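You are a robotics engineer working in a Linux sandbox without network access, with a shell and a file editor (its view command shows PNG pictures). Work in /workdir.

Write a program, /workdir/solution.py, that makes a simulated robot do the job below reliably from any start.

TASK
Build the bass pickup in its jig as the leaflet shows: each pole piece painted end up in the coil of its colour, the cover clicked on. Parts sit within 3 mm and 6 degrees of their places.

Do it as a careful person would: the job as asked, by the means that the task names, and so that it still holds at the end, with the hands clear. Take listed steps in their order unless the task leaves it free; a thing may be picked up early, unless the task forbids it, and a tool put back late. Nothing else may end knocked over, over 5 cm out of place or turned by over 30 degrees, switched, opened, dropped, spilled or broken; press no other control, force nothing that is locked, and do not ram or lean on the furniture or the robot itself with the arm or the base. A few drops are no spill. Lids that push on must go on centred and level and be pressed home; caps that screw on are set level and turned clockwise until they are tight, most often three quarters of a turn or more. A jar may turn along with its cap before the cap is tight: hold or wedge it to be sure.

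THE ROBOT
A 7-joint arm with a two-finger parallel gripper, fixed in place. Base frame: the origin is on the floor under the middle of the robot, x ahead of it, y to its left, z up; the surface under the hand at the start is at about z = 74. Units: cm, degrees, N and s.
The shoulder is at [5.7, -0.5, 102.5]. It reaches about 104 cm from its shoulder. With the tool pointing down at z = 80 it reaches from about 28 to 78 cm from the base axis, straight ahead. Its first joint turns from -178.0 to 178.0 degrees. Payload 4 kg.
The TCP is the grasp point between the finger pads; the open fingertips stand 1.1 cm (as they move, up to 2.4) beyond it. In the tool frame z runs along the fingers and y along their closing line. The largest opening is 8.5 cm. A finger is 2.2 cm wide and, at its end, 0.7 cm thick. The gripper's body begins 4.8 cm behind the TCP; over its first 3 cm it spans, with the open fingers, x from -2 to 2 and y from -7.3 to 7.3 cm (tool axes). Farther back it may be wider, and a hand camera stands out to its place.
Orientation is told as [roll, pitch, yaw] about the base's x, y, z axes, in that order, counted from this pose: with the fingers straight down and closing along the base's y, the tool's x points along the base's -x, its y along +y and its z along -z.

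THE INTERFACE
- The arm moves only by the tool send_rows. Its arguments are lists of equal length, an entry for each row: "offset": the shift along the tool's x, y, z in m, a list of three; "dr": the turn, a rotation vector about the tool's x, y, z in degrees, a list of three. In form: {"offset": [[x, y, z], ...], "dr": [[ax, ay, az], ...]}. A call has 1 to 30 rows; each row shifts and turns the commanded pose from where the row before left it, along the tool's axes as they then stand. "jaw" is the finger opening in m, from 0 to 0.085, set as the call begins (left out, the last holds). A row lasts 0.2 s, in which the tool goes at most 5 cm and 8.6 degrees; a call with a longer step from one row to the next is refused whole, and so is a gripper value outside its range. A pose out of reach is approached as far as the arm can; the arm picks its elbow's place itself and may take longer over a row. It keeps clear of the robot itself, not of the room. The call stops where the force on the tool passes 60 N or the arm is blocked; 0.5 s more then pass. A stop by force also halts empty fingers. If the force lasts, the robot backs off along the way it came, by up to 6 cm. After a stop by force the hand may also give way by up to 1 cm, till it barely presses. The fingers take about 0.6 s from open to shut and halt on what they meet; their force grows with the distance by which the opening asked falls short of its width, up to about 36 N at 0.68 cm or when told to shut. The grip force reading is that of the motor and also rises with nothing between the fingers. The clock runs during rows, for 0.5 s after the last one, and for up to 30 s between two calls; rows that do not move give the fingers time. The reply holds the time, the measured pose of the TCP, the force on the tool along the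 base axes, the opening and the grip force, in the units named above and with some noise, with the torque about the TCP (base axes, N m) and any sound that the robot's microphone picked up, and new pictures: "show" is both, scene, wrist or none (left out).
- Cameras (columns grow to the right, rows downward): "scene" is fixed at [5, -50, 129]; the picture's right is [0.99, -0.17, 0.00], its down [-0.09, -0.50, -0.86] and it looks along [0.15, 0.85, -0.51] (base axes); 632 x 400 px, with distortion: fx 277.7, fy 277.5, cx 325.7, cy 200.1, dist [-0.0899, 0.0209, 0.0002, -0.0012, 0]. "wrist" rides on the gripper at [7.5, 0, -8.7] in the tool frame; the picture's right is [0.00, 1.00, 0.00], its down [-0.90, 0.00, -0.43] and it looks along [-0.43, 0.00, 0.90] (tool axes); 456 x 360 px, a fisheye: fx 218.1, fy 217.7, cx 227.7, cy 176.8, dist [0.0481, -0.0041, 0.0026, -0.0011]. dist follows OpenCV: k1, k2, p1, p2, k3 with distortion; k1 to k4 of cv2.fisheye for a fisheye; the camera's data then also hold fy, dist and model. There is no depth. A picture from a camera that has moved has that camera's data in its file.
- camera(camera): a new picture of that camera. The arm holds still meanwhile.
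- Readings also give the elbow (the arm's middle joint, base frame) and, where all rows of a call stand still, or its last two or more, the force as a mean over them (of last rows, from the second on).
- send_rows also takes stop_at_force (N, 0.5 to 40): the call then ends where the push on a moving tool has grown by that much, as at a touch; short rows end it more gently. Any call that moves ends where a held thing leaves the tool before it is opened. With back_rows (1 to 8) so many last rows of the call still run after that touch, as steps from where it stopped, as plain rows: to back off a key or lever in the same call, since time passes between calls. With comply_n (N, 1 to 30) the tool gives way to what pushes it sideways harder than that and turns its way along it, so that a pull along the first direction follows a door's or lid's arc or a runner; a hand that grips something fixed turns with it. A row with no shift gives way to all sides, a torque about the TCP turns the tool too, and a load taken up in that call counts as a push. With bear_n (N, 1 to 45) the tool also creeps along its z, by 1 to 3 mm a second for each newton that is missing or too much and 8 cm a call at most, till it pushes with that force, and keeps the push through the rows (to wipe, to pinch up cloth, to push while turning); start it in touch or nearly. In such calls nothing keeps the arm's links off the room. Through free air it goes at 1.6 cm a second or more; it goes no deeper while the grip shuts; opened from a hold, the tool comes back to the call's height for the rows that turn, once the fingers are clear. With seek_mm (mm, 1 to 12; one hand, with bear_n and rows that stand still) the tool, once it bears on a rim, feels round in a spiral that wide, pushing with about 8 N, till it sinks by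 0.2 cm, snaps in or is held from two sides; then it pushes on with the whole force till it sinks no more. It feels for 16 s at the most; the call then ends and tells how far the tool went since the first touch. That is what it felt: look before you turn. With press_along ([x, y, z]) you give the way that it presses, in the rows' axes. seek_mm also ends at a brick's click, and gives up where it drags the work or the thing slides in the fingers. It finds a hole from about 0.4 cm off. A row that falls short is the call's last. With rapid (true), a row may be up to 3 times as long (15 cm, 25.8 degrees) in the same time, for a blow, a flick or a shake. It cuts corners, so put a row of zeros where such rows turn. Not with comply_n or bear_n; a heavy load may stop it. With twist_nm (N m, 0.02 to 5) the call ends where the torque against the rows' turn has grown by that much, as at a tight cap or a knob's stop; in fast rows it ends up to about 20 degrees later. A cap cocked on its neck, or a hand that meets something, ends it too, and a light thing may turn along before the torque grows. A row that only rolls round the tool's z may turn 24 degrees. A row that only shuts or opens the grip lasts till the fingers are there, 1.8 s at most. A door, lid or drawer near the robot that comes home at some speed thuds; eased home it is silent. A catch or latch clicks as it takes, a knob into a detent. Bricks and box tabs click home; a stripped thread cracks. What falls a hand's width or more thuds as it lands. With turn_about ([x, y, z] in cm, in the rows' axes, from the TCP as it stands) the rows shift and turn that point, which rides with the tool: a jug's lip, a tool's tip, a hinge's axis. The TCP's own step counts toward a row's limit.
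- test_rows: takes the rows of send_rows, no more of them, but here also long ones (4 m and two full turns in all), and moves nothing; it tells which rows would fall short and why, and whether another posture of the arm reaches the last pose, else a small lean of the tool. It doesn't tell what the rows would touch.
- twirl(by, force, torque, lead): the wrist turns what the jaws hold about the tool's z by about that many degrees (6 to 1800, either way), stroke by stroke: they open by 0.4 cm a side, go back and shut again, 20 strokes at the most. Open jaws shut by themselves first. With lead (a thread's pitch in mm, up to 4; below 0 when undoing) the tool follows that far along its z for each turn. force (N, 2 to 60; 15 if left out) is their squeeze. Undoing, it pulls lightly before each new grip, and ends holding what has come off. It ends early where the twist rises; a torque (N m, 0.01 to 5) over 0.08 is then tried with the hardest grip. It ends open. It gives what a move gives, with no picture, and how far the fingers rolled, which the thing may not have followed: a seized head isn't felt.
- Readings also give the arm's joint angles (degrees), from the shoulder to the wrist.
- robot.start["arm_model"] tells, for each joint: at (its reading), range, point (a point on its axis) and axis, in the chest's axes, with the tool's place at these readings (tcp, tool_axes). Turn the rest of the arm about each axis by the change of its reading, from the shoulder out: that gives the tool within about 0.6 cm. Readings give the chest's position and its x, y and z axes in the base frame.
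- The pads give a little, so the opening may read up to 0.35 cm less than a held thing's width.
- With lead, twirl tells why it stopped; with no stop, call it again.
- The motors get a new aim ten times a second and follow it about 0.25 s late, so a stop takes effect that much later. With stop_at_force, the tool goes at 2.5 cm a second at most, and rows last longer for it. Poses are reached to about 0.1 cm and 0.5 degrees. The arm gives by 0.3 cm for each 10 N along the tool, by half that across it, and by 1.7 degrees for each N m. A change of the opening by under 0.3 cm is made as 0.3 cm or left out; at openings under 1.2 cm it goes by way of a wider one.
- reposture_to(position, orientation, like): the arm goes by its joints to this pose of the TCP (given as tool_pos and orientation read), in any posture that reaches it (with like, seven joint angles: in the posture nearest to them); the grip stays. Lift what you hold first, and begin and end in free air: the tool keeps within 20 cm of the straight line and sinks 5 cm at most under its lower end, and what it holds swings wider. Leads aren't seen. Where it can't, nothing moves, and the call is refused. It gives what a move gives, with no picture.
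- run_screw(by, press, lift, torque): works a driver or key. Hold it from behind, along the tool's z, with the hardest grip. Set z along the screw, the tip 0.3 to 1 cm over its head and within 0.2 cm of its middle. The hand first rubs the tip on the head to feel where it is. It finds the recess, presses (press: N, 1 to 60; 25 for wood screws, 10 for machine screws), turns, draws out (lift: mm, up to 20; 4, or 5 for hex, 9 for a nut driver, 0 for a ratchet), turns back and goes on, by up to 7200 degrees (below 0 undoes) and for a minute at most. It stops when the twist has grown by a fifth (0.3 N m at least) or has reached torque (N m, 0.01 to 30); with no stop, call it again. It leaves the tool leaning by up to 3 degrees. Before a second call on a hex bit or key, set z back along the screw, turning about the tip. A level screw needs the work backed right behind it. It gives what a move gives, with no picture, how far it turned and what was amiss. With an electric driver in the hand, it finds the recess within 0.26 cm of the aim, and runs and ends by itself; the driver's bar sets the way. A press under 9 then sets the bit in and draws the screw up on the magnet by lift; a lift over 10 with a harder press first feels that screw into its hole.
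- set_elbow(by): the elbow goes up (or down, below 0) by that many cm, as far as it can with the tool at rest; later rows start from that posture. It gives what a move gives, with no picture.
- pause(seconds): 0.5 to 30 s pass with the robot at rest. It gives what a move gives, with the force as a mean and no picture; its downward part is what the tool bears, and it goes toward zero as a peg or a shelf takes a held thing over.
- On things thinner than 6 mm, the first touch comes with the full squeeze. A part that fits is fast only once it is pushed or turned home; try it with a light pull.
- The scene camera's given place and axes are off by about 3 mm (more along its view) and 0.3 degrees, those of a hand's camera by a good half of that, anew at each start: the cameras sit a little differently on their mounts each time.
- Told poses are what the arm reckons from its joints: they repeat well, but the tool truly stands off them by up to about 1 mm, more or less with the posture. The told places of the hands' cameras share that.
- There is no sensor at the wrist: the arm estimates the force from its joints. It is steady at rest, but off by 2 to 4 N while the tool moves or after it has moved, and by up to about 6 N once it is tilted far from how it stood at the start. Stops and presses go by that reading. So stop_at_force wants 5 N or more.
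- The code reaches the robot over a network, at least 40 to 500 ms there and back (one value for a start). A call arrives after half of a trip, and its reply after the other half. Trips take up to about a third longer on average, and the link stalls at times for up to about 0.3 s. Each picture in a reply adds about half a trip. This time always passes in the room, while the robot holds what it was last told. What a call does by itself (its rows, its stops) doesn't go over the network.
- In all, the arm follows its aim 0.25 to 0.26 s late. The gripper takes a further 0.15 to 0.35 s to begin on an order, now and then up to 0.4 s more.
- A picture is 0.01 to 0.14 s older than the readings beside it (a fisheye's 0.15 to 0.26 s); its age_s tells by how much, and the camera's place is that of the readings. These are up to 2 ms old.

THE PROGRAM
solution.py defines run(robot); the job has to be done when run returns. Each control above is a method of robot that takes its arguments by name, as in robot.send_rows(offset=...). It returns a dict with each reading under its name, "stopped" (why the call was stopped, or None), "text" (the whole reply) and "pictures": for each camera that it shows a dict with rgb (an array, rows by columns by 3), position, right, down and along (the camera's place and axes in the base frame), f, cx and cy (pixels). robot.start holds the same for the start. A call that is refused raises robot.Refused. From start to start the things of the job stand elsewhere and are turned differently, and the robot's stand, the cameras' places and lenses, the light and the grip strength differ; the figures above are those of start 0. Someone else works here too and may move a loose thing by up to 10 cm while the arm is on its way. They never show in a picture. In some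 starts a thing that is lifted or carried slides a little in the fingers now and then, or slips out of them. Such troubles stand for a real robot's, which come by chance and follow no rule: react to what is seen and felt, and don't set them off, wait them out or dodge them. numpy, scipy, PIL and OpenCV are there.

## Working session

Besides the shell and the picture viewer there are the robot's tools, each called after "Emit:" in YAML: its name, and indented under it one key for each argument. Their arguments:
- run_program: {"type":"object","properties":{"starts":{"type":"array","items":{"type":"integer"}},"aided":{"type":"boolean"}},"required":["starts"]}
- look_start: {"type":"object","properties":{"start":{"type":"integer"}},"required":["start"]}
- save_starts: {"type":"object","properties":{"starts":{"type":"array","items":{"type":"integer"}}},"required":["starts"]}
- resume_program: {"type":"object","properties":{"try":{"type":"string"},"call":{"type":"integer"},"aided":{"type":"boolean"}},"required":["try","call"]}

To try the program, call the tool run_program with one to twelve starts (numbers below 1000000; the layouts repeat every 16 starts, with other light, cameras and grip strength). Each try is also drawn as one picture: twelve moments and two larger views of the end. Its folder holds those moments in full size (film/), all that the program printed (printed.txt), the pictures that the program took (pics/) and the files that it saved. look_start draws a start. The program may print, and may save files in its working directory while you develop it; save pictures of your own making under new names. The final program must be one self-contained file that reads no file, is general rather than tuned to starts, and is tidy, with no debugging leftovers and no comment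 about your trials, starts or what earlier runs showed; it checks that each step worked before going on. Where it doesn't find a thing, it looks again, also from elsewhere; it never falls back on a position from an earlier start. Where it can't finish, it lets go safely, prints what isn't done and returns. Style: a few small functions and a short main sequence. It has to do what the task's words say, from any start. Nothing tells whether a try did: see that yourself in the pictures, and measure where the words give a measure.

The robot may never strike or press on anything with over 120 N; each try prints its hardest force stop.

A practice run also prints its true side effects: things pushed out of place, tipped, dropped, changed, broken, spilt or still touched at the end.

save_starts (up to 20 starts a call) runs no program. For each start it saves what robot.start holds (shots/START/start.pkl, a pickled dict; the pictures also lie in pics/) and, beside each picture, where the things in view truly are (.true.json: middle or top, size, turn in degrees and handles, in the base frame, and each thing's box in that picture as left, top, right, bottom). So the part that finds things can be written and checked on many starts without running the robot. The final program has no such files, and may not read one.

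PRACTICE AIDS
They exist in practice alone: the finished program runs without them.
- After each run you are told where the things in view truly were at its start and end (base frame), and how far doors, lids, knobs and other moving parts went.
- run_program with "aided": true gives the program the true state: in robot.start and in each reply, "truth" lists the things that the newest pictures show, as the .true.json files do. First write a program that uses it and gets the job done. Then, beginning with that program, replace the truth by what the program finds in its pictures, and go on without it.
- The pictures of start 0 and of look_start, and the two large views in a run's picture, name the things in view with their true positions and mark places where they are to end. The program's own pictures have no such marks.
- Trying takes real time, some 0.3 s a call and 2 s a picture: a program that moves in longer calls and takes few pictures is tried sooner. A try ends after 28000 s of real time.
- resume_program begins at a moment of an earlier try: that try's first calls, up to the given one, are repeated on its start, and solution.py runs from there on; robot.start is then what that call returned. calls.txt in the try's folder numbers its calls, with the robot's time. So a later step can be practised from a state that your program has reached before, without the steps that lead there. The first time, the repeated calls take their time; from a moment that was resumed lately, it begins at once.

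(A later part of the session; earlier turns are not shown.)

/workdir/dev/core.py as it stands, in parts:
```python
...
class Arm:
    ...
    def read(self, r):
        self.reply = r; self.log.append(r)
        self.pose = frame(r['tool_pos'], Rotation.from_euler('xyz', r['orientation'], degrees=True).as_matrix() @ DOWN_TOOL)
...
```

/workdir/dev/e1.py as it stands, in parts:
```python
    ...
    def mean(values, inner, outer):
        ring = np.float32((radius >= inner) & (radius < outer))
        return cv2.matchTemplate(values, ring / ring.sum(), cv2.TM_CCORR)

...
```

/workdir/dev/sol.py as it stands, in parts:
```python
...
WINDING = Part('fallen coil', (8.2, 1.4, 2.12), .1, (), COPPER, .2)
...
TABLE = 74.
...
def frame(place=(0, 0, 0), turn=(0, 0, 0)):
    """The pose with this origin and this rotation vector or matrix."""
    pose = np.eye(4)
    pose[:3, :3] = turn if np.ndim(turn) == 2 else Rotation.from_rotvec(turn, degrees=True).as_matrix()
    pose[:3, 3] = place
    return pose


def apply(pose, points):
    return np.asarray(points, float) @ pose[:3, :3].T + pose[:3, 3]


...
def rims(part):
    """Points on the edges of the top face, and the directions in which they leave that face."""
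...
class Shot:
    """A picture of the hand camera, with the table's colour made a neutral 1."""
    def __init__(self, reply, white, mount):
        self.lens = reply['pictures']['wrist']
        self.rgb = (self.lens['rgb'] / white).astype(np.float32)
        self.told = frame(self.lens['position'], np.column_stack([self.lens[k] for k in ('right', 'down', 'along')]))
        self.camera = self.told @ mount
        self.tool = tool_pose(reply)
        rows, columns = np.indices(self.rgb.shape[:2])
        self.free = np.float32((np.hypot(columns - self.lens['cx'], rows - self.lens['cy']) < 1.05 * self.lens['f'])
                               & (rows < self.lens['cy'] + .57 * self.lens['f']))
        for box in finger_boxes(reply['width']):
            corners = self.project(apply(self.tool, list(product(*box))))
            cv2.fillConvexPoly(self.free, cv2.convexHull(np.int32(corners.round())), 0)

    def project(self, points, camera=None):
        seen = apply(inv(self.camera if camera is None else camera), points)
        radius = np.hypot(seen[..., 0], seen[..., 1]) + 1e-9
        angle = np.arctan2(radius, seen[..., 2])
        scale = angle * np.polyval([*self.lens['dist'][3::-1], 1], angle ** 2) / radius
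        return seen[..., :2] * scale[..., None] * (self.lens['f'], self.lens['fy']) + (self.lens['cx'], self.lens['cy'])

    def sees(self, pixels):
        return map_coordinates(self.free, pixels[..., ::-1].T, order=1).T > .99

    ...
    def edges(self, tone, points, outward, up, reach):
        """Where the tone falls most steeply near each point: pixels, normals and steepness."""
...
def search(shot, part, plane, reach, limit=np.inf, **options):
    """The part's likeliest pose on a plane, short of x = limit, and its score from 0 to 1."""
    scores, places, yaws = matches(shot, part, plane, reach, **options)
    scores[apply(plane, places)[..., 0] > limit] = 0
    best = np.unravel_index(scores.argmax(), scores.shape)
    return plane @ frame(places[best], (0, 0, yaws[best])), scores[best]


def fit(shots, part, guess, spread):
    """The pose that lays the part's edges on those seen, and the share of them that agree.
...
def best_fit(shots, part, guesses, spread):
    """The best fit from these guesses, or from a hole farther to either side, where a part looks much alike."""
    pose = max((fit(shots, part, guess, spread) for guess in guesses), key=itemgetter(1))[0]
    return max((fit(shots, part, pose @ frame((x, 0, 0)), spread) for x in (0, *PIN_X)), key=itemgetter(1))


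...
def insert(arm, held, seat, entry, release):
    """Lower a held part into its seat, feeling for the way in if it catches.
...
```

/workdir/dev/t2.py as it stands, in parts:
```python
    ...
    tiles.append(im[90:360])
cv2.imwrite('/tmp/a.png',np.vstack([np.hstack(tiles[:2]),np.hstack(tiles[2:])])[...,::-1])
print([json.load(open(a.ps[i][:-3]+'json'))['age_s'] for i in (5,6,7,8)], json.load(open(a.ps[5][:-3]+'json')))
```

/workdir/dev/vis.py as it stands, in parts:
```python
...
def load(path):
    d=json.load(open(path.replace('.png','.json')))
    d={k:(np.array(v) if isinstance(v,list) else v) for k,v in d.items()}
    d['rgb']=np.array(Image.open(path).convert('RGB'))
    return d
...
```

```bash
cd /workdir; grep -v '^    search' runs/055_start2005/trace.txt | cut -c1-190 | sed -n 14,330p | grep -v '^    fit .* 0\.[0-4][0-9]$' | head -210; python - <<'E'
import pickle
L=pickle.load(open('runs/055_start2005/log.pkl','rb'))
for i,r in enumerate(L):
    for t in r.get('truth',[]) or []:
        if 'red pickup' in t['name']: print(i,t.get('centre'),t.get('tilt'),t.get('turn', t.get('yaw')))
E
```

```text
12 look<view<measure_loose P [63.39, 2.99, 87.02] [0.1, 0.2, 179.8] F [-0.6, 1.2, 0.1] w 8.47 t 255.1
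    fit fallen coil -> (67.76 2.19 80.29 yaw 93.9 tilt 6.8) 0.55
    fit fallen coil -> (67.85 2.14 80.66 yaw 94.6 tilt 4.2) 0.63
    fit fallen coil -> (67.89 2.10 80.85 yaw 94.7 tilt 4.3) 0.63
    fit fallen coil -> (67.93 2.07 80.97 yaw 94.7 tilt 4.9) 0.63
    fit fallen coil -> (67.76 2.24 80.36 yaw 90.4 tilt 22.7) 0.65
    fit fallen coil -> (67.75 2.93 80.45 yaw 100.3 tilt 23.8) 0.75
    fit fallen coil -> (67.82 2.22 80.64 yaw 90.0 tilt 24.9) 0.63
    fit fallen coil -> (68.04 1.99 81.50 yaw 95.2 tilt 2.8) 0.65
    fit fallen coil -> (67.84 2.99 80.91 yaw 101.2 tilt 27.4) 0.72
    fit fallen coil -> (68.16 1.31 81.74 yaw 99.2 tilt 15.7) 0.50
    fit fallen coil -> (67.81 4.78 81.88 yaw 102.7 tilt 35.2) 0.52
13 look<view<measure_loose P [66.72, 3.76, 87.92] [-0.2, -0.3, -179.7] F [-1.3, 0.6, 0.1] w 8.47 t 257.7
14 look<view<measure_loose P [58.89, 2.29, 87.94] [-0.1, 0.1, -180.0] F [-0.7, -0.7, -0.9] w 8.47 t 259.3
    fit fallen coil -> (67.45 2.62 79.06 yaw 96.0 tilt 5.3) 0.62
    fit fallen coil -> (67.45 2.60 79.08 yaw 96.0 tilt 4.8) 0.61
    fit fallen coil -> (67.45 2.60 79.08 yaw 95.9 tilt 4.9) 0.62
    fit fallen coil -> (67.45 2.60 79.08 yaw 96.0 tilt 4.9) 0.62
    fit fallen coil -> (67.45 2.60 79.08 yaw 96.0 tilt 4.9) 0.62
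    fit fallen coil -> (67.45 2.60 79.09 yaw 95.9 tilt 5.0) 0.63
    fit fallen coil -> (67.76 2.53 79.76 yaw 96.8 tilt 6.0) 0.53
    fit fallen coil -> (67.45 2.60 79.09 yaw 96.0 tilt 5.0) 0.62
    measure_coil red coil -> (66.77 2.44 78.03 yaw -84.0 tilt 90.0)
    best_grip  -> -3.90 (67.44 2.74 80.62 yaw -84.0 tilt 5.0) 2.60
15 look<pick_loose<right_coil  [67.44, 2.96, 83.17] [0.0, 4.9, 95.9] F [-0.8, 0.0, 0.5] w 8.47 t 264.4
16 look<pick_loose<right_coil P [67.44, 2.92, 83.08] [0.0, 4.9, 96.0] F [-1.4, -0.6, 0.8] w 2.61 t 266.1
    fit fallen coil -> (67.46 2.78 79.10 yaw -85.8 tilt 8.6) 0.50
    pick_loose fallen coil -> None
    right_coil red coil -> None
17 look<view<measure_loose  [67.44, 2.89, 83.25] [0.0, 4.9, 96.0] F [-0.6, -1.2, 0.5] w 2.61 t 267.5
18 look<view<measure_loose P [60.25, 2.43, 86.95] [0.0, 0.1, -179.9] F [-0.3, -1.9, 0.2] w 8.53 t 271.2
19 look<view<measure_loose P [60.26, 2.44, 86.93] [0.0, 0.1, -180.0] F [-0.2, -1.9, 0.0] w 8.53 t 273.7
    fit fallen coil -> (67.50 2.16 80.27 yaw 94.9 tilt 5.2) 0.50
    fit fallen coil -> (67.51 2.12 80.45 yaw 95.0 tilt 4.5) 0.57
    fit fallen coil -> (67.52 2.09 80.61 yaw 95.2 tilt 4.0) 0.58
    fit fallen coil -> (67.49 2.18 80.31 yaw 94.3 tilt 23.9) 0.57
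    fit fallen coil -> (67.50 2.15 80.49 yaw 94.3 tilt 25.4) 0.67
    fit fallen coil -> (67.50 2.14 80.59 yaw 94.3 tilt 26.1) 0.65
    fit fallen coil -> (67.55 1.99 81.15 yaw 95.4 tilt 1.6) 0.63
    fit fallen coil -> (67.51 2.11 80.89 yaw 94.3 tilt 28.5) 0.67
20 look<view<measure_loose P [66.5, 2.43, 87.89] [0.1, 0.0, -180.0] F [-0.5, 0.2, -0.2] w 8.53 t 276.5
21 look<view<measure_loose P [58.55, 1.8, 87.91] [0.0, 0.1, -180.0] F [-1.5, -0.3, -0.9] w 8.53 t 278.2
    fit fallen coil -> (67.37 2.14 80.33 yaw 98.2 tilt 24.7) 0.50
    fit fallen coil -> (67.45 2.68 79.07 yaw 95.2 tilt 7.0) 0.56
    fit fallen coil -> (67.45 2.60 79.22 yaw 95.6 tilt 5.0) 0.68
    fit fallen coil -> (67.45 2.60 79.22 yaw 95.6 tilt 5.1) 0.69
    fit fallen coil -> (67.45 2.60 79.23 yaw 95.6 tilt 5.1) 0.69
    fit fallen coil -> (67.47 2.56 79.00 yaw 95.6 tilt 0.0) 0.67
    fit fallen coil -> (67.73 2.46 79.89 yaw 96.0 tilt 4.9) 0.53
    fit fallen coil -> (67.45 2.61 79.23 yaw 95.6 tilt 5.2) 0.69
    measure_coil red coil -> (66.76 2.44 78.18 yaw -84.4 tilt 90.0)
    best_grip  -> -3.89 (67.43 2.75 80.76 yaw -84.4 tilt 5.2) 2.60
22 look<pick_loose<right_coil P [67.39, 3.0, 83.18] [0.2, 5.3, 95.7] F [-1.2, -0.1, 0.3] w 2.55 t 283.9
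    fit fallen coil -> (67.44 2.71 79.24 yaw -84.2 tilt 9.3) 0.53
    fit fallen coil -> (67.45 2.68 79.31 yaw -84.5 tilt 10.2) 0.55
    pick_loose fallen coil -> None
    right_coil red coil -> None
23 look<view<measure_loose P [60.28, 2.4, 87.0] [0.1, 0.1, 179.9] F [-1.6, 0.5, 1.1] w 8.53 t 288.1
24 look<view<measure_loose P [60.3, 2.4, 87.02] [0.1, 0.1, 179.8] F [-1.6, 0.5, 1.1] w 8.53 t 290.7
    fit fallen coil -> (67.44 2.31 79.44 yaw 93.3 tilt 8.8) 0.50
    fit fallen coil -> (67.49 2.14 80.32 yaw 94.4 tilt 4.0) 0.50
    fit fallen coil -> (67.47 2.23 79.87 yaw 93.5 tilt 20.2) 0.57
    fit fallen coil -> (67.47 2.22 79.97 yaw 93.5 tilt 21.3) 0.58
    fit fallen coil -> (67.53 2.03 80.98 yaw 95.3 tilt 1.0) 0.57
    fit fallen coil -> (67.55 1.99 81.26 yaw 95.4 tilt 0.9) 0.58
    fit fallen coil -> (67.50 2.13 80.59 yaw 94.3 tilt 26.4) 0.62
25 look<view<measure_loose P [66.45, 2.44, 87.57] [0.1, 0.0, 179.8] F [0.0, 2.3, -1.7] w 8.53 t 293.8
26 look<view<measure_loose P [58.51, 1.81, 87.65] [0.1, 0.0, -179.7] F [0.0, 0.7, -0.5] w 8.53 t 295.3
    fit fallen coil -> (67.48 2.54 78.88 yaw 95.7 tilt 0.1) 0.68
    fit fallen coil -> (67.44 2.58 79.11 yaw 95.5 tilt 4.3) 0.58
    fit fallen coil -> (67.44 2.57 79.11 yaw 95.5 tilt 4.3) 0.58
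    fit fallen coil -> (67.48 2.53 79.19 yaw 94.8 tilt 2.5) 0.54
    fit fallen coil -> (67.48 2.53 79.19 yaw 94.8 tilt 2.5) 0.55
    fit fallen coil -> (67.44 2.57 79.11 yaw 95.5 tilt 4.3) 0.59
    measure_coil red coil -> None
27 look<overview<locate P [57.0, -0.07, 94.06] [-0.1, 20.0, -179.9] F [-1.6, 0.5, -0.4] w 8.53 t 299.9
28 look<overview<locate P [56.98, 25.03, 93.96] [0.0, 19.9, -179.9] F [-2.2, -1.7, 0.6] w 8.53 t 302.4
29 look<overview<locate P [56.99, -25.04, 93.87] [-0.1, 19.9, -179.9] F [-0.2, -0.7, -0.8] w 8.53 t 306.1
30 look<view<measure_loose P [61.74, 2.84, 86.98] [-0.2, -0.1, 179.8] F [-1.0, 0.2, 0.9] w 8.53 t 309.7
31 look<view<measure_loose P [61.74, 2.85, 86.98] [-0.2, 0.0, 179.8] F [-1.2, 0.4, 0.8] w 8.53 t 312.2
    fit fallen coil -> (67.58 2.32 80.03 yaw 94.4 tilt 0.7) 0.58
    fit fallen coil -> (67.70 2.17 80.74 yaw 95.5 tilt 1.2) 0.72
    fit fallen coil -> (67.71 2.17 80.80 yaw 95.5 tilt 2.0) 0.73
    fit fallen coil -> (67.71 2.15 80.80 yaw 95.4 tilt 0.6) 0.73
    fit fallen coil -> (67.63 2.23 80.21 yaw 92.5 tilt 21.8) 0.65
    fit fallen coil -> (67.65 2.21 80.43 yaw 92.5 tilt 23.6) 0.62
    fit fallen coil -> (67.68 2.18 80.68 yaw 92.6 tilt 25.7) 0.72
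    fit fallen coil -> (67.67 3.08 81.22 yaw 95.6 tilt 0.7) 0.67
    fit fallen coil -> (67.78 2.04 81.35 yaw 95.6 tilt 1.0) 0.72
    fit fallen coil -> (67.58 3.99 81.25 yaw 95.8 tilt 1.2) 0.55
32 look<view<measure_loose P [66.77, 2.45, 88.35] [0.3, 0.0, 179.9] F [-2.4, -0.2, 0.1] w 8.53 t 315.4
33 look<view<measure_loose P [58.85, 1.63, 88.36] [0.3, 0.1, 179.9] F [-1.6, 0.7, 1.3] w 8.53 t 317.1
    fit fallen coil -> (67.45 2.61 79.16 yaw 95.6 tilt 4.6) 0.62
    fit fallen coil -> (67.45 2.61 79.16 yaw 95.6 tilt 4.7) 0.62
    fit fallen coil -> (67.45 2.61 79.16 yaw 95.6 tilt 4.7) 0.62
    fit fallen coil -> (67.45 2.61 79.17 yaw 95.6 tilt 4.7) 0.62
    fit fallen coil -> (67.45 2.61 79.17 yaw 95.6 tilt 4.7) 0.62
    fit fallen coil -> (67.45 2.61 79.17 yaw 95.5 tilt 4.6) 0.62
    fit fallen coil -> (67.45 2.61 79.17 yaw 95.6 tilt 4.8) 0.62
    measure_coil red coil -> (66.76 2.46 78.11 yaw -84.4 tilt 90.0)
    best_grip  -> -3.89 (67.44 2.74 80.70 yaw -84.4 tilt 4.8) 2.60
    best_grip  -> 9.70 (70.15 0.55 80.88 yaw -84.4 tilt 0.2) 2.60
    best_grip  -> 9.58 (73.65 0.55 80.88 yaw -84.4 tilt 0.2) 2.60
    best_grip  -> 4.48 (69.01 6.49 80.53 yaw -84.4 tilt 4.8) 2.10
    best_grip  -> 2.11 (71.49 8.97 80.53 yaw -84.4 tilt 4.8) 2.60
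    best_grip  -> -3.89 (67.44 5.24 80.70 yaw -84.4 tilt 4.8) 2.60
    best_grip  -> -3.89 (67.44 8.74 80.70 yaw -84.4 tilt 4.8) 2.60
    best_grip  -> -3.89 (65.67 4.51 80.70 yaw -84.4 tilt 4.8) 2.60
    best_grip  -> -3.89 (63.20 6.98 80.70 yaw -84.4 tilt 4.8) 2.60
    best_grip  -> -3.89 (64.94 2.74 80.70 yaw -84.4 tilt 4.8) 2.60
    best_grip  -> -3.89 (61.44 2.74 80.70 yaw -84.4 tilt 4.8) 2.60
    best_grip  -> -3.89 (65.67 0.97 80.70 yaw -84.4 tilt 4.8) 2.60
    best_grip  -> -3.89 (63.20 -1.50 80.70 yaw -84.4 tilt 4.8) 2.60
    best_grip  -> -3.89 (67.44 0.24 80.70 yaw -84.4 tilt 4.8) 2.60
    best_grip  -> -3.89 (67.44 -3.26 80.70 yaw -84.4 tilt 4.8) 2.60
    best_grip  -> 4.48 (69.01 2.96 80.53 yaw -84.4 tilt 4.8) 2.10
    best_grip  -> -0.89 (71.78 -2.49 80.78 yaw -84.4 tilt 4.8) 2.60
    best_grip  -> 0.09 (67.45 2.61 81.58 yaw 5.6 tilt 0.0) 0
34 drag<pick_loose<right_coil  [67.46, 2.59, 83.29] [-0.3, 0.0, -174.5] F [-0.7, 0.1, 0.2] w 8.53 t 325.4
35 drag<pick_loose<right_coil  [67.42, 2.59, 83.03] [-0.3, 0.0, -174.5] F [0.1, 0.0, 0.6] w 0.0 t 327.5
36 drag<pick_loose<right_coil  [67.51, 2.6, 81.36] [-0.3, 0.0, -174.5] F [0.3, 0.6, 1.4] w 0.0 t 332.6 stopped in row 21: the force on the tool changed by as much as was asked; the commanded
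37 drag<pick_loose<right_coil  [65.19, 2.51, 81.45] [-0.2, 0.7, -174.6] F [-0.7, -1.6, 9.5] w 0.0 t 335.0
38 drag<pick_loose<right_coil  [64.97, 2.65, 83.31] [0.0, 0.2, -174.1] F [-0.7, 1.0, -0.2] w 0.0 t 336.3
    drag fallen coil -> None
    pick_loose fallen coil -> None
    right_coil red coil -> None
39 look<view<measure_loose P [60.01, 2.56, 86.4] [0.1, -0.6, -179.7] F [0.2, 0.7, 0.3] w 8.53 t 337.8
40 look<view<measure_loose P [60.16, 2.52, 86.6] [0.1, -0.6, -179.7] F [-0.2, 0.7, 0.3] w 8.53 t 340.3
    fit fallen coil -> (62.19 2.71 77.52 yaw 102.1 tilt 18.8) 0.72
    fit fallen coil -> (62.26 2.73 77.76 yaw 102.7 tilt 20.5) 0.70
    fit fallen coil -> (62.61 2.82 79.03 yaw 105.3 tilt 28.3) 0.68
    fit fallen coil -> (62.66 2.84 79.23 yaw 105.7 tilt 29.3) 0.73
    fit fallen coil -> (63.02 1.76 80.07 yaw 97.2 tilt 3.7) 0.68
    fit fallen coil -> (62.64 3.02 79.18 yaw 95.8 tilt 3.7) 0.65
    fit fallen coil -> (63.07 1.73 80.19 yaw 97.3 tilt 3.2) 0.68
    fit fallen coil -> (62.76 3.13 79.63 yaw 95.8 tilt 2.7) 0.63
    fit fallen coil -> (62.82 2.87 79.81 yaw 107.0 tilt 32.4) 0.82
    fit fallen coil -> (63.00 1.08 79.59 yaw 103.1 tilt 20.0) 0.55
    fit fallen coil -> (62.40 4.91 79.17 yaw 103.1 tilt 20.0) 0.50
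41 look<view<measure_loose P [61.63, 3.93, 86.56] [-0.1, -0.2, -179.7] F [0.7, 0.8, 1.4] w 8.53 t 343.2
42 look<view<measure_loose P [53.93, 1.86, 86.69] [-0.1, -0.2, -179.7] F [-2.4, 0.5, 0.1] w 8.53 t 344.7
    fit fallen coil -> (61.80 2.44 76.21 yaw 95.3 tilt 3.4) 0.64
    fit fallen coil -> (61.85 2.49 76.30 yaw 96.7 tilt 0.5) 0.64
    fit fallen coil -> (61.80 2.43 76.22 yaw 95.3 tilt 3.6) 0.64
    fit fallen coil -> (61.81 2.43 76.23 yaw 95.3 tilt 3.6) 0.63
    fit fallen coil -> (62.16 2.38 77.09 yaw 96.6 tilt 0.8) 0.57
    fit fallen coil -> (61.80 2.43 76.22 yaw 95.3 tilt 3.9) 0.63
    measure_coil red coil -> (61.10 2.44 75.16 yaw -84.7 tilt 90.0)
    best_grip  -> -3.89 (61.81 2.33 77.76 yaw -84.7 tilt 3.9) 2.60
43 look<pick_loose<right_coil  [61.78, 2.13, 83.21] [0.0, -3.5, 94.8] F [-2.1, -0.3, 0.2] w 8.53 t 351.6
44 look<pick_loose<right_coil P [61.78, 2.12, 80.19] [-0.1, -3.7, 95.2] F [-1.6, 1.1, 0.5] w 2.67 t 353.4
    fit fallen coil -> (61.87 1.87 76.29 yaw -84.1 tilt 2.8) 0.58
    pick_loose fallen coil -> None
    right_coil red coil -> None
45 look<view<measure_loose  [61.77, 2.18, 83.26] [0.0, -3.7, 95.2] F [-2.5, 1.3, 1.4] w 2.67 t 355.1
46 look<view<measure_loose P [54.56, 2.47, 86.98] [0.2, -0.2, 179.9] F [-1.5, -0.5, 1.4] w 8.53 t 358.7
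47 look<view<measure_loose P [54.57, 2.47, 86.98] [0.2, -0.2, 179.8] F [-1.6, -0.4, 1.3] w 8.53 t 361.6
    fit fallen coil -> (61.76 2.83 78.47 yaw 96.0 tilt 27.9) 0.80
    fit fallen coil -> (61.76 2.85 78.66 yaw 96.0 tilt 29.1) 0.82
    fit fallen coil -> (61.76 2.86 78.87 yaw 96.0 tilt 30.3) 0.80
    fit fallen coil -> (61.75 3.03 78.82 yaw 96.3 tilt 3.1) 0.65
    fit fallen coil -> (61.75 3.04 78.86 yaw 96.3 tilt 3.2) 0.67
    fit fallen coil -> (61.85 2.00 79.12 yaw 95.8 tilt 6.6) 0.67
    fit fallen coil -> (61.85 2.06 79.56 yaw 95.8 tilt 12.3) 0.60
    fit fallen coil -> (61.84 2.23 79.46 yaw 96.0 tilt 5.7) 0.62
    fit fallen coil -> (61.76 2.90 79.40 yaw 95.9 tilt 33.4) 0.82
    fit fallen coil -> (61.93 1.28 80.27 yaw 95.7 tilt 32.8) 0.62
    fit fallen coil -> (61.53 4.96 78.15 yaw 96.8 tilt 25.2) 0.52
48 look<view<measure_loose P [60.75, 3.32, 86.39] [0.0, 0.2, 179.9] F [-1.7, -0.3, 0.1] w 8.53 t 365.3
49 look<view<measure_loose P [52.8, 2.54, 86.38] [0.0, 0.3, 179.9] F [-1.1, 0.1, 2.0] w 8.53 t 367.0
    fit fallen coil -> (61.82 2.47 76.19 yaw 96.3 tilt 0.3) 0.62
    fit fallen coil -> (61.82 2.47 76.20 yaw 96.3 tilt 0.4) 0.60
    fit fallen coil -> (61.84 2.51 76.25 yaw 97.1 tilt 3.0) 0.62
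    fit fallen coil -> (61.84 2.52 76.26 yaw 97.2 tilt 3.5) 0.62
    fit fallen coil -> (61.85 2.51 76.28 yaw 97.3 tilt 3.5) 0.57
    measure_coil red coil -> None
50 look<overview<locate P [57.03, -0.06, 93.97] [-0.1, 20.0, 179.9] F [-3.3, 1.9, 0.7] w 8.53 t 371.2
51 look<overview<locate P [57.0, 24.95, 93.98] [-0.1, 19.9, 179.9] F [-0.8, 0.8, 0.5] w 8.53 t 373.7
52 look<overview<locate P [57.1, -24.99, 93.96] [-0.2, 19.9, 179.9] F [-0.3, 1.0, 0.9] w 8.53 t 377.5
53 look<view<measure_loose P [55.36, 2.88, 86.95] [0.1, -0.2, 179.9] F [-0.3, 1.7, -0.6] w 8.53 t 381.4
54 look<view<measure_loose P [55.37, 2.86, 86.97] [0.1, -0.2, 179.9] F [-0.3, 1.6, -0.4] w 8.53 t 384.3
    fit fallen coil -> (61.91 2.22 77.69 yaw 95.0 tilt 21.9) 0.87
    fit fallen coil -> (61.92 2.21 77.83 yaw 95.0 tilt 22.9) 0.87
    fit fallen coil -> (61.88 2.88 78.59 yaw 97.4 tilt 29.1) 0.82
    fit fallen coil -> (61.99 2.02 78.71 yaw 96.4 tilt 0.3) 0.75
    fit fallen coil -> (61.95 2.52 78.93 yaw 96.4 tilt 1.3) 0.68
    fit fallen coil -> (61.89 3.04 79.00 yaw 96.1 tilt 2.6) 0.70
    fit fallen coil -> (62.02 1.97 79.33 yaw 96.3 tilt 4.1) 0.73
    fit fallen coil -> (62.02 1.98 79.43 yaw 96.3 tilt 5.5) 0.75
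    fit fallen coil -> (61.95 2.18 78.33 yaw 94.8 tilt 26.4) 0.88
    fit fallen coil -> (62.10 0.78 78.09 yaw 95.2 tilt 22.7) 0.63
    fit fallen coil -> (61.79 3.98 79.19 yaw 95.4 tilt 17.8) 0.62
55 look<view<measure_loose P [60.92, 2.51, 85.28] [0.1, -0.2, 179.9] F [-2.1, 0.3, 0.5] w 8.53 t 387.7
0 [67.6, 2.5, 77.9] 89 -84.0
1 [67.6, 2.5, 77.9] 89 -84.0
2 [67.6, 2.5, 77.9] 89 -84.0
3 [67.6, 2.5, 77.9] 89 -84.0
4 [67.6, 2.5, 77.9] 89 -84.0
5 [67.6, 2.5, 77.9] 89 -84.0
6 [67.6, 2.5, 77.9] 89 -84.0
7 [67.6, 2.5, 77.9] 89 -84.0
8 [67.6, 2.5, 77.9] 89 -84.0
9 [67.6, 2.5, 77.9] 89 -84.0
10 [67.6, 2.5, 77.9] 89 -84.0
11 [67.6, 2.5, 77.9] 89 -84.0
12 [67.6, 2.5, 77.9] 89 -84.0
13 [67.6, 2.5, 77.9] 89 -84.0
14 [67.6, 2.5, 77.9] 89 -84.0
15 [67.6, 2.5, 77.9] 89 -84.0
16 [67.6, 2.5, 77.9] 89 -84.0
17 [67.6, 2.5, 77.9] 89 -84.0
18 [67.6, 2.5, 77.9] 89 -84.0
19 [67.6, 2.5, 77.9] 89 -84.0
20 [67.6, 2.5, 77.9] 89 -84.0
21 [67.6, 2.5, 77.9] 89 -84.0
22 [67.6, 2.5, 77.9] 89 -84.0
23 [67.6, 2.5, 77.9] 89 -84.0
24 [67.6, 2.5, 77.9] 89 -84.0
25 [67.6, 2.5, 77.9] 89 -84.0
26 [67.6, 2.5, 77.9] 89 -84.0
27 [67.6, 2.5, 77.9] 89 -84.0
28 [67.6, 2.5, 77.9] 89 -84.0
29 [67.6, 2.5, 77.9] 89 -84.0
30 [67.6, 2.5, 77.9] 89 -84.0
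31 [67.6, 2.5, 77.9] 89 -84.0
32 [67.6, 2.5, 77.9] 89 -84.0
33 [67.6, 2.5, 77.9] 89 -84.0
34 [67.6, 2.5, 77.9] 89 -84.0
35 [67.6, 2.5, 77.9] 89 -84.0
36 [67.6, 2.5, 77.9] 90 -84.0
37 [66.0, 2.5, 77.9] 56 -84.0
38 [61.9, 2.4, 75.1] 90 -84.0
39 [61.9, 2.4, 75.1] 90 -84.0
40 [61.9, 2.4, 75.1] 90 -84.0
41 [61.9, 2.4, 75.1] 90 -84.0
42 [61.9, 2.4, 75.1] 90 -84.0
43 [61.9, 2.4, 75.1] 90 -84.0
44 [61.9, 2.4, 75.1] 90 -84.0
45 [61.9, 2.4, 75.1] 90 -84.0
46 [61.9, 2.4, 75.1] 90 -84.0
47 [61.9, 2.4, 75.1] 90 -84.0
48 [61.9, 2.4, 75.1] 90 -84.0
49 [61.9, 2.4, 75.1] 90 -84.0
50 [61.9, 2.4, 75.1] 90 -84.0
51 [61.9, 2.4, 75.1] 90 -84.0
52 [61.9, 2.4, 75.1] 90 -84.0
53 [61.9, 2.4, 75.1] 90 -84.0
54 [61.9, 2.4, 75.1] 90 -84.0
55 [61.9, 2.4, 75.1] 90 -84.0
56 [61.9, 2.4, 75.1] 90 -84.0
57 [61.9, 2.4, 75.1] 90 -84.0
58 [61.9, 2.4, 75.1] 90 -84.0
59 [61.9, 2.4, 75.1] 90 -84.0
60 [61.8, 2.4, 75.1] 90 -84.0
61 [61.8, 2.5, 77.5] 90 -84.0
62 [61.8, 2.4, 80.4] 90 -84.0
63 [57.0, 13.8, 81.4] 42 1.0
64 [57.0, 13.8, 75.8] 42 1.0
65 [57.1, 13.7, 75.3] 42 1.0
66 [57.0, 14.1, 75.1] 27 1.0
67 [57.0, 14.3, 74.7] 0 1.0
68 [57.0, 14.3, 74.7] 0 1.0
69 [57.0, 14.3, 74.7] 0 1.0
70 [57.0, 14.3, 74.7] 0 1.0
71 [57.0, 14.3, 74.7] 0 1.0
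72 [57.0, 14.3, 74.7] 0 1.0
73 [57.0, 14.3, 74.7] 0 1.0
74 [57.0, 14.3, 74.7] 0 1.0
75 [57.0, 14.3, 74.7] 0 1.0
76 [57.0, 14.3, 74.7] 0 1.0
77 [57.0, 14.3, 74.7] 0 1.0
78 [57.0, 14.3, 74.7] 0 1.0
79 [57.0, 14.3, 74.7] 0 1.0
80 [57.1, 14.3, 77.3] 0 1.0
81 [57.1, 14.3, 80.8] 0 1.0
82 [69.8, 2.8, 80.7] 1 -90.0
83 [69.8, 2.9, 79.8] 1 -90.0
84 [69.9, 2.9, 78.9] 0 -90.0
85 [69.9, 3.0, 78.3] 0 -90.0
86 [69.9, 3.0, 77.6] 0 -90.0
87 [69.9, 3.0, 77.6] 0 -90.0
88 [69.9, 3.0, 77.6] 0 -90.0
89 [69.9, 3.0, 77.6] 0 -90.0
90 [69.9, 3.0, 77.6] 0 -90.0
```

```bash
cd /workdir; cp dev/sol.py solution.py; cat > dev/w1.py <<'E'
import pickle, sys, numpy as np, cv2
sys.path.insert(0,'dev')
from sol import *
L=pickle.load(open('runs/055_start2005/log.pkl','rb'))
first=next(r for r in L[1:] if r.get('pictures'))
white=np.median(first['pictures']['wrist']['rgb'][40:300,60:400],axis=(0,1))
tiles=[]
for i,c in ((13,0),(14,0),(16,0),(22,0),(41,1),(42,1),(44,1),(48,1)):
    s=Shot(L[i],white,np.eye(4))
    g=frame((67.45,2.6,79.0),(0,0,96)) if c==0 else frame((61.85,2.45,76.15),(0,0,96))
    pose,share=fit([s],WINDING,g,(.3,.3,.05,1,1,2))
    P,O=rims(WINDING)
    found,n,steep,seen=s.edges(WINDING.tone,apply(pose,P),O@pose[:3,:3].T,pose[:3,2],2)
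    px=s.project(apply(pose,P)); miss=((px-found)*n).sum(1)
    c0=s.project(pose[:3,3]).astype(int); x0,y0=max(c0[0]-75,0),max(c0[1]-75,0)
    k=3
    im=cv2.resize(s.lens['rgb'][y0:y0+150,x0:x0+150,::-1].copy(),None,fx=k,fy=k,interpolation=cv2.INTER_CUBIC)
    for p,m,st,se in zip(px,miss,steep,seen):
        col=(128,128,128) if not se else (255,0,0) if st<.012 else (0,255,0) if abs(m)<.8 else (255,0,255)
        cv2.circle(im,tuple(((p-(x0,y0)+.5)*k).astype(int).tolist()),2,col,-1)
    cv2.putText(im,f'{i} {share:.2f}',(5,20),0,.7,(0,255,255),2)
    t=np.zeros((450,450,3),np.uint8); t[:im.shape[0],:im.shape[1]]=im; tiles.append(t)
    print(i,round(share,2),'ends',np.round(miss[-8:],1),np.round(steep[-8:],2), len(P))
cv2.imwrite('/tmp/a.png',np.vstack([np.hstack(tiles[:4]),np.hstack(tiles[4:])]))
E
python dev/w1.py; grep -l 'fallen coil' runs/*/trace.txt | wc -l; grep -h 'pick_loose fallen' runs/*/trace.txt | sed 's/(.*/held/' | sort | uniq -c
```

```text
13 0.57 ends [0.5 0.4 0.3 1.4 0.2 0.2 0.2 1.4] [0.27 0.27 0.12 0.13 0.26 0.28 0.1  0.13] 60
14 0.68 ends [0.6 0.6 0.4 1.3 0.4 0.5 0.8 0.9] [0.23 0.21 0.05 0.05 0.21 0.2  0.06 0.05] 60
16 0.4 ends [-1.3 -2.3  1.7  1.7  2.   1.9 -0.3 -0.3] [0.01 0.   0.06 0.05 0.01 0.01 0.04 0.05] 60
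22 0.42 ends [-2.  -0.2 -0.2 -0.3 -0.9  2.3  0.5  0.4] [0.01 0.   0.06 0.05 0.01 0.   0.05 0.05] 60
41 0.73 ends [ 0.6  0.4  1.   0.9 -0.1  0.5 -0.1  0.9] [0.19 0.19 0.11 0.12 0.16 0.19 0.11 0.12] 60
42 0.47 ends [ 0.4  0.1  0.8  1.3  0.3  0.  -0.4  1.4] [0.18 0.17 0.09 0.09 0.18 0.2  0.08 0.08] 60
44 0.38 ends [ 0.8  0.   0.1  0.2  2.2 -1.6 -0.1 -0.6] [0.01 0.02 0.02 0.02 0.   0.01 0.02 0.01] 60
48 0.73 ends [0.6 0.4 0.8 0.9 0.1 0.5 0.  1. ] [0.19 0.17 0.11 0.1  0.16 0.19 0.1  0.1 ] 60
15
      7     pick_loose fallen coil -> None
     10     pick_loose fallen coil -> held
```

View /tmp/a.png

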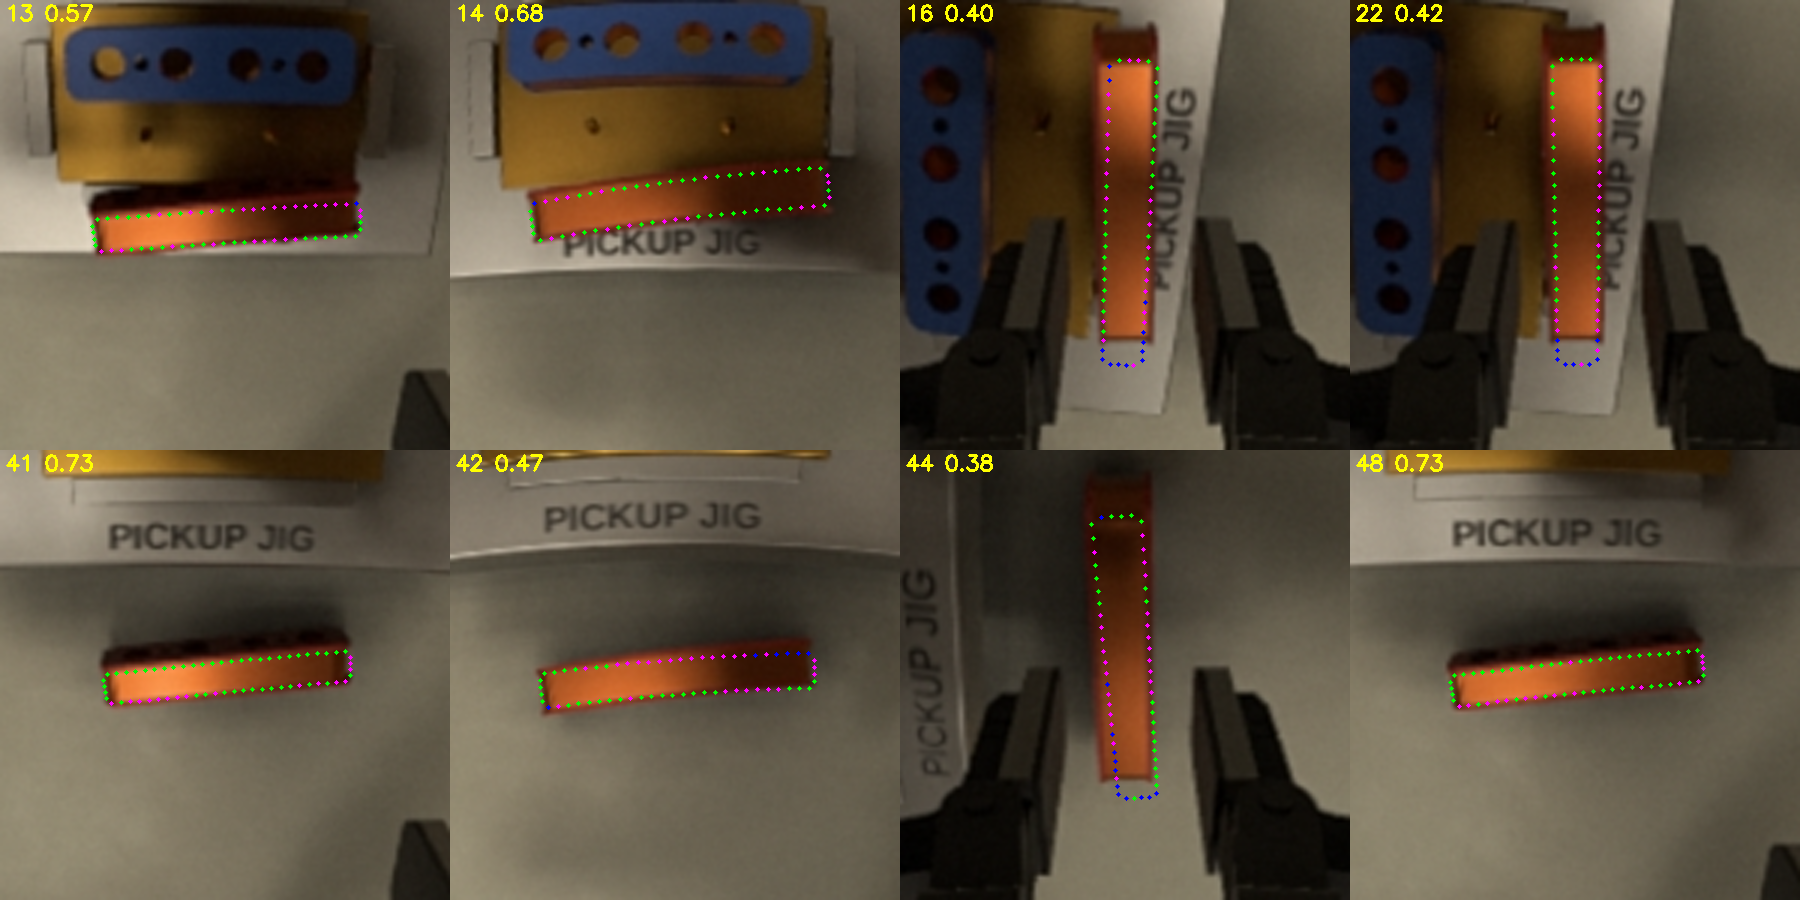

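```bash
cd /workdir; cat > dev/w2.py <<'E'
import pickle, sys, glob, numpy as np, cv2
sys.path.insert(0,'dev')
import sol
from sol import *
data=[]
for tr in sorted(glob.glob('runs/*/trace.txt')):
    if 'fallen coil' not in open(tr).read(): continue
    d=tr[:-10]; L=pickle.load(open(d+'/log.pkl','rb'))
    first=next(r for r in L[1:] if r.get('pictures'))
    white=np.median(first['pictures']['wrist']['rgb'][40:300,60:400],axis=(0,1))
    n=0
    for i,r in enumerate(L):
        if not r.get('pictures') or not any(k in r.get('tag','') for k in ('measure_loose','pick_loose')): continue
        for t in r.get('truth') or []:
            if 'pickup coil' in t['name'] and 80<t['tilt']<100:
                data.append((d[5:],i,'pick' in r['tag'],t,{k:r[k] for k in ('pictures','tool_pos','orientation','width')},white)); n+=1
    print(d,n)
pickle.dump(data,open('dev/wind.pkl','wb')); print(len(data), data[0][3])
E
python dev/w2.py
```

```text
runs/025_start112 5
runs/025_start114 0
runs/025_start115 0
runs/025_start118 0
runs/031_start112 5
runs/032_start133 0
runs/032_start138 0
runs/033_start115 5
runs/034_start117 5
runs/039_start178 5
runs/039_start185 9
runs/039_start186 0
runs/042_start215 5
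runs/046_start225 0
runs/055_start2005 32
71 {'name': 'blue pickup coil', 'centre': [58.1, 3.9, 75.1], 'size': [8.2, 2.1, 1.4], 'yaw': -3.0, 'tilt': 90, 'foot_top_z': [74.0, 76.1]}
```

```bash
cd /workdir; cat > dev/w3.py <<'E'
import pickle, sys, glob, numpy as np, cv2
sys.path.insert(0,'dev')
import sol
from sol import *
data=pickle.load(open('dev/wind.pkl','rb'))
shots=[Shot(r,w,np.eye(4)) for _,_,_,_,r,w in data]
for length,border in product((8.2,7.9,7.6),(.2,.17,.14,.11,.08)):
    part=WINDING._replace(size=(length,1.4,2.12),border=border)
    out={}
    for (d,i,pick,t,r,w),s in zip(data,shots):
        g=frame(np.add(t['centre'],(0,0,1.06)),(0,0,t['yaw']))
        if not s.sees(s.project(g[None,:3,3]))[0]: continue
        pose,share=best_fit([s],part,[g],(.3,.3,.05,1,1,2))
        out.setdefault((t['name'][:3],pick),[]).append(share)
    print(length,border,'  '.join(f"{k[0]}{'P' if k[1] else 'M'} n{len(v)} min {min(v):.2f} mean {np.mean(v):.2f}" for k,v in sorted(out.items())))
E
python dev/w3.py
```

```text
8.2 0.2 bluM n32 min 0.88 mean 0.98  bluP n7 min 0.57 mean 0.88  redM n28 min 0.40 mean 0.56  redP n4 min 0.45 mean 0.53
8.2 0.17 bluM n32 min 0.90 mean 0.97  bluP n7 min 0.57 mean 0.89  redM n28 min 0.47 mean 0.66  redP n4 min 0.57 mean 0.66
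8.2 0.14 bluM n32 min 0.48 mean 0.80  bluP n7 min 0.38 mean 0.65  redM n28 min 0.57 mean 0.73  redP n4 min 0.58 mean 0.67
8.2 0.11 bluM n32 min 0.42 mean 0.54  bluP n7 min 0.42 mean 0.51  redM n28 min 0.38 mean 0.70  redP n4 min 0.65 mean 0.71
8.2 0.08 bluM n32 min 0.36 mean 0.51  bluP n7 min 0.39 mean 0.50  redM n28 min 0.39 mean 0.60  redP n4 min 0.64 mean 0.70
7.9 0.2 bluM n32 min 0.79 mean 0.94  bluP n7 min 0.70 mean 0.91  redM n28 min 0.48 mean 0.62  redP n4 min 0.41 mean 0.48
7.9 0.17 bluM n32 min 0.79 mean 0.93  bluP n7 min 0.55 mean 0.88  redM n28 min 0.55 mean 0.78  redP n4 min 0.55 mean 0.62
7.9 0.14 bluM n32 min 0.46 mean 0.75  bluP n7 min 0.45 mean 0.68  redM n28 min 0.64 mean 0.84  redP n4 min 0.54 mean 0.66
7.9 0.11 bluM n32 min 0.34 mean 0.53  bluP n7 min 0.30 mean 0.45  redM n28 min 0.48 mean 0.78  redP n4 min 0.68 mean 0.74
7.9 0.08 bluM n32 min 0.33 mean 0.51  bluP n7 min 0.34 mean 0.47  redM n28 min 0.47 mean 0.69  redP n4 min 0.67 mean 0.73
7.6 0.2 bluM n32 min 0.88 mean 0.93  bluP n7 min 0.62 mean 0.90  redM n28 min 0.39 mean 0.56  redP n4 min 0.36 mean 0.47
7.6 0.17 bluM n32 min 0.84 mean 0.92  bluP n7 min 0.62 mean 0.89  redM n28 min 0.50 mean 0.70  redP n4 min 0.48 mean 0.62
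7.6 0.14 bluM n32 min 0.48 mean 0.75  bluP n7 min 0.46 mean 0.70  redM n28 min 0.66 mean 0.77  redP n4 min 0.52 mean 0.65
7.6 0.11 bluM n32 min 0.36 mean 0.50  bluP n7 min 0.45 mean 0.49  redM n28 min 0.38 mean 0.72  redP n4 min 0.70 mean 0.71
7.6 0.08 bluM n32 min 0.32 mean 0.49  bluP n7 min 0.42 mean 0.51  redM n28 min 0.47 mean 0.61  redP n4 min 0.67 mean 0.70
```

```bash
cd /workdir; sed -i 's/product((8.2,7.9,7.6),(.2,.17,.14,.11,.08))/product((8.1,8.0,7.9),(.175,.165,.16,.155))/' dev/w3.py; python dev/w3.py; cat > dev/w4.py <<'E'
import pickle, sys, glob, numpy as np, cv2
from multiprocessing import Pool
sys.path.insert(0,'dev')
import sol
from sol import *
def job(d):
    L=pickle.load(open(d+'/log.pkl','rb'))
    first=next((r for r in L[1:] if r.get('pictures')),None)
    if first is None or not any(r.get('truth') for r in L): return []
    white=np.median(first['pictures']['wrist']['rgb'][40:300,60:400],axis=(0,1))
    ms=[i for i,r in enumerate(L) if r.get('pictures') and 'measure_loose' in r.get('tag','')]
    out=[]; part=WINDING._replace(size=(8.0,1.4,2.12),border=.165)
    for a,b,c in zip(ms,ms[1:],ms[2:]):
        if c-a>3 or not (L[a]['tool_pos'][2]>86 and abs(L[b]['tool_pos'][0]-L[c]['tool_pos'][0])>3): continue
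        S=[Shot(L[k],white,np.eye(4)) for k in (a,b,c)]
        spot=S[0].camera[:2,3]-(1,0)
        spread=(.5,.5,.6,0,6,4)
        gs=[search(S[0],part,frame((*spot,TABLE+h)),10,85)[0] for h in np.arange(1.4,6.4,.7)]
        pose,s1=best_fit(S[:1],part,gs,spread)
        pose,s2=best_fit(S[1:],part,[pose,*gs],spread)
        fallen=[t for t in L[a].get('truth') or [] if 'pickup coil' in t['name'] and t['tilt']>50]
        err=min([norm(np.add(t['centre'],(0,0,1.06))-pose[:3,3]) for t in fallen],default=99)
        out.append((d[5:],a,round(s1,2),round(s2,2),round(err,2),pose[:3,3].round(1).tolist()))
    return out
ds=[t[:-10] for t in sorted(glob.glob('runs/*/trace.txt')) if int(t[5:8])>=25]
print(len(ds))
with Pool(4) as p: R=sum(p.map(job,ds[::2]+[d for d in ds[1::2] if 'fallen coil' in open(d+'/trace.txt').read()]),[])
print('true',[(r[2],r[3],r[4]) for r in R if r[4]<99])
F=sorted((r for r in R if r[4]==99),key=lambda r:-r[3]); print(len(F)); print(*F[:12],sep='\n')
E
nproc; timeout 560 python dev/w4.py 2>&1 | sed 's/np.float64//g'
```

```text
8.1 0.175 bluM n32 min 0.92 mean 0.97  bluP n7 min 0.63 mean 0.89  redM n28 min 0.50 mean 0.68  redP n4 min 0.60 mean 0.62
8.1 0.165 bluM n32 min 0.83 mean 0.95  bluP n7 min 0.57 mean 0.86  redM n28 min 0.52 mean 0.72  redP n4 min 0.58 mean 0.66
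8.1 0.16 bluM n32 min 0.78 mean 0.94  bluP n7 min 0.53 mean 0.84  redM n28 min 0.52 mean 0.75  redP n4 min 0.58 mean 0.66
8.1 0.155 bluM n32 min 0.67 mean 0.91  bluP n7 min 0.48 mean 0.81  redM n28 min 0.52 mean 0.75  redP n4 min 0.57 mean 0.67
8.0 0.175 bluM n32 min 0.91 mean 0.95  bluP n7 min 0.55 mean 0.89  redM n28 min 0.55 mean 0.75  redP n4 min 0.48 mean 0.60
8.0 0.165 bluM n32 min 0.80 mean 0.94  bluP n7 min 0.46 mean 0.85  redM n28 min 0.61 mean 0.79  redP n4 min 0.59 mean 0.65
8.0 0.16 bluM n32 min 0.68 mean 0.92  bluP n7 min 0.46 mean 0.84  redM n28 min 0.66 mean 0.81  redP n4 min 0.62 mean 0.68
8.0 0.155 bluM n32 min 0.59 mean 0.89  bluP n7 min 0.46 mean 0.80  redM n28 min 0.70 mean 0.83  redP n4 min 0.50 mean 0.65
7.9 0.175 bluM n32 min 0.82 mean 0.93  bluP n7 min 0.55 mean 0.89  redM n28 min 0.52 mean 0.74  redP n4 min 0.48 mean 0.56
7.9 0.165 bluM n32 min 0.62 mean 0.92  bluP n7 min 0.54 mean 0.87  redM n28 min 0.62 mean 0.80  redP n4 min 0.59 mean 0.67
7.9 0.16 bluM n32 min 0.57 mean 0.90  bluP n7 min 0.52 mean 0.85  redM n28 min 0.61 mean 0.81  redP n4 min 0.59 mean 0.69
7.9 0.155 bluM n32 min 0.48 mean 0.87  bluP n7 min 0.54 mean 0.81  redM n28 min 0.68 mean 0.82  redP n4 min 0.59 mean 0.69
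2
Still running in the background as job /tmp/bash_jobs.1000/2f3297471743 (pid 12208).
```

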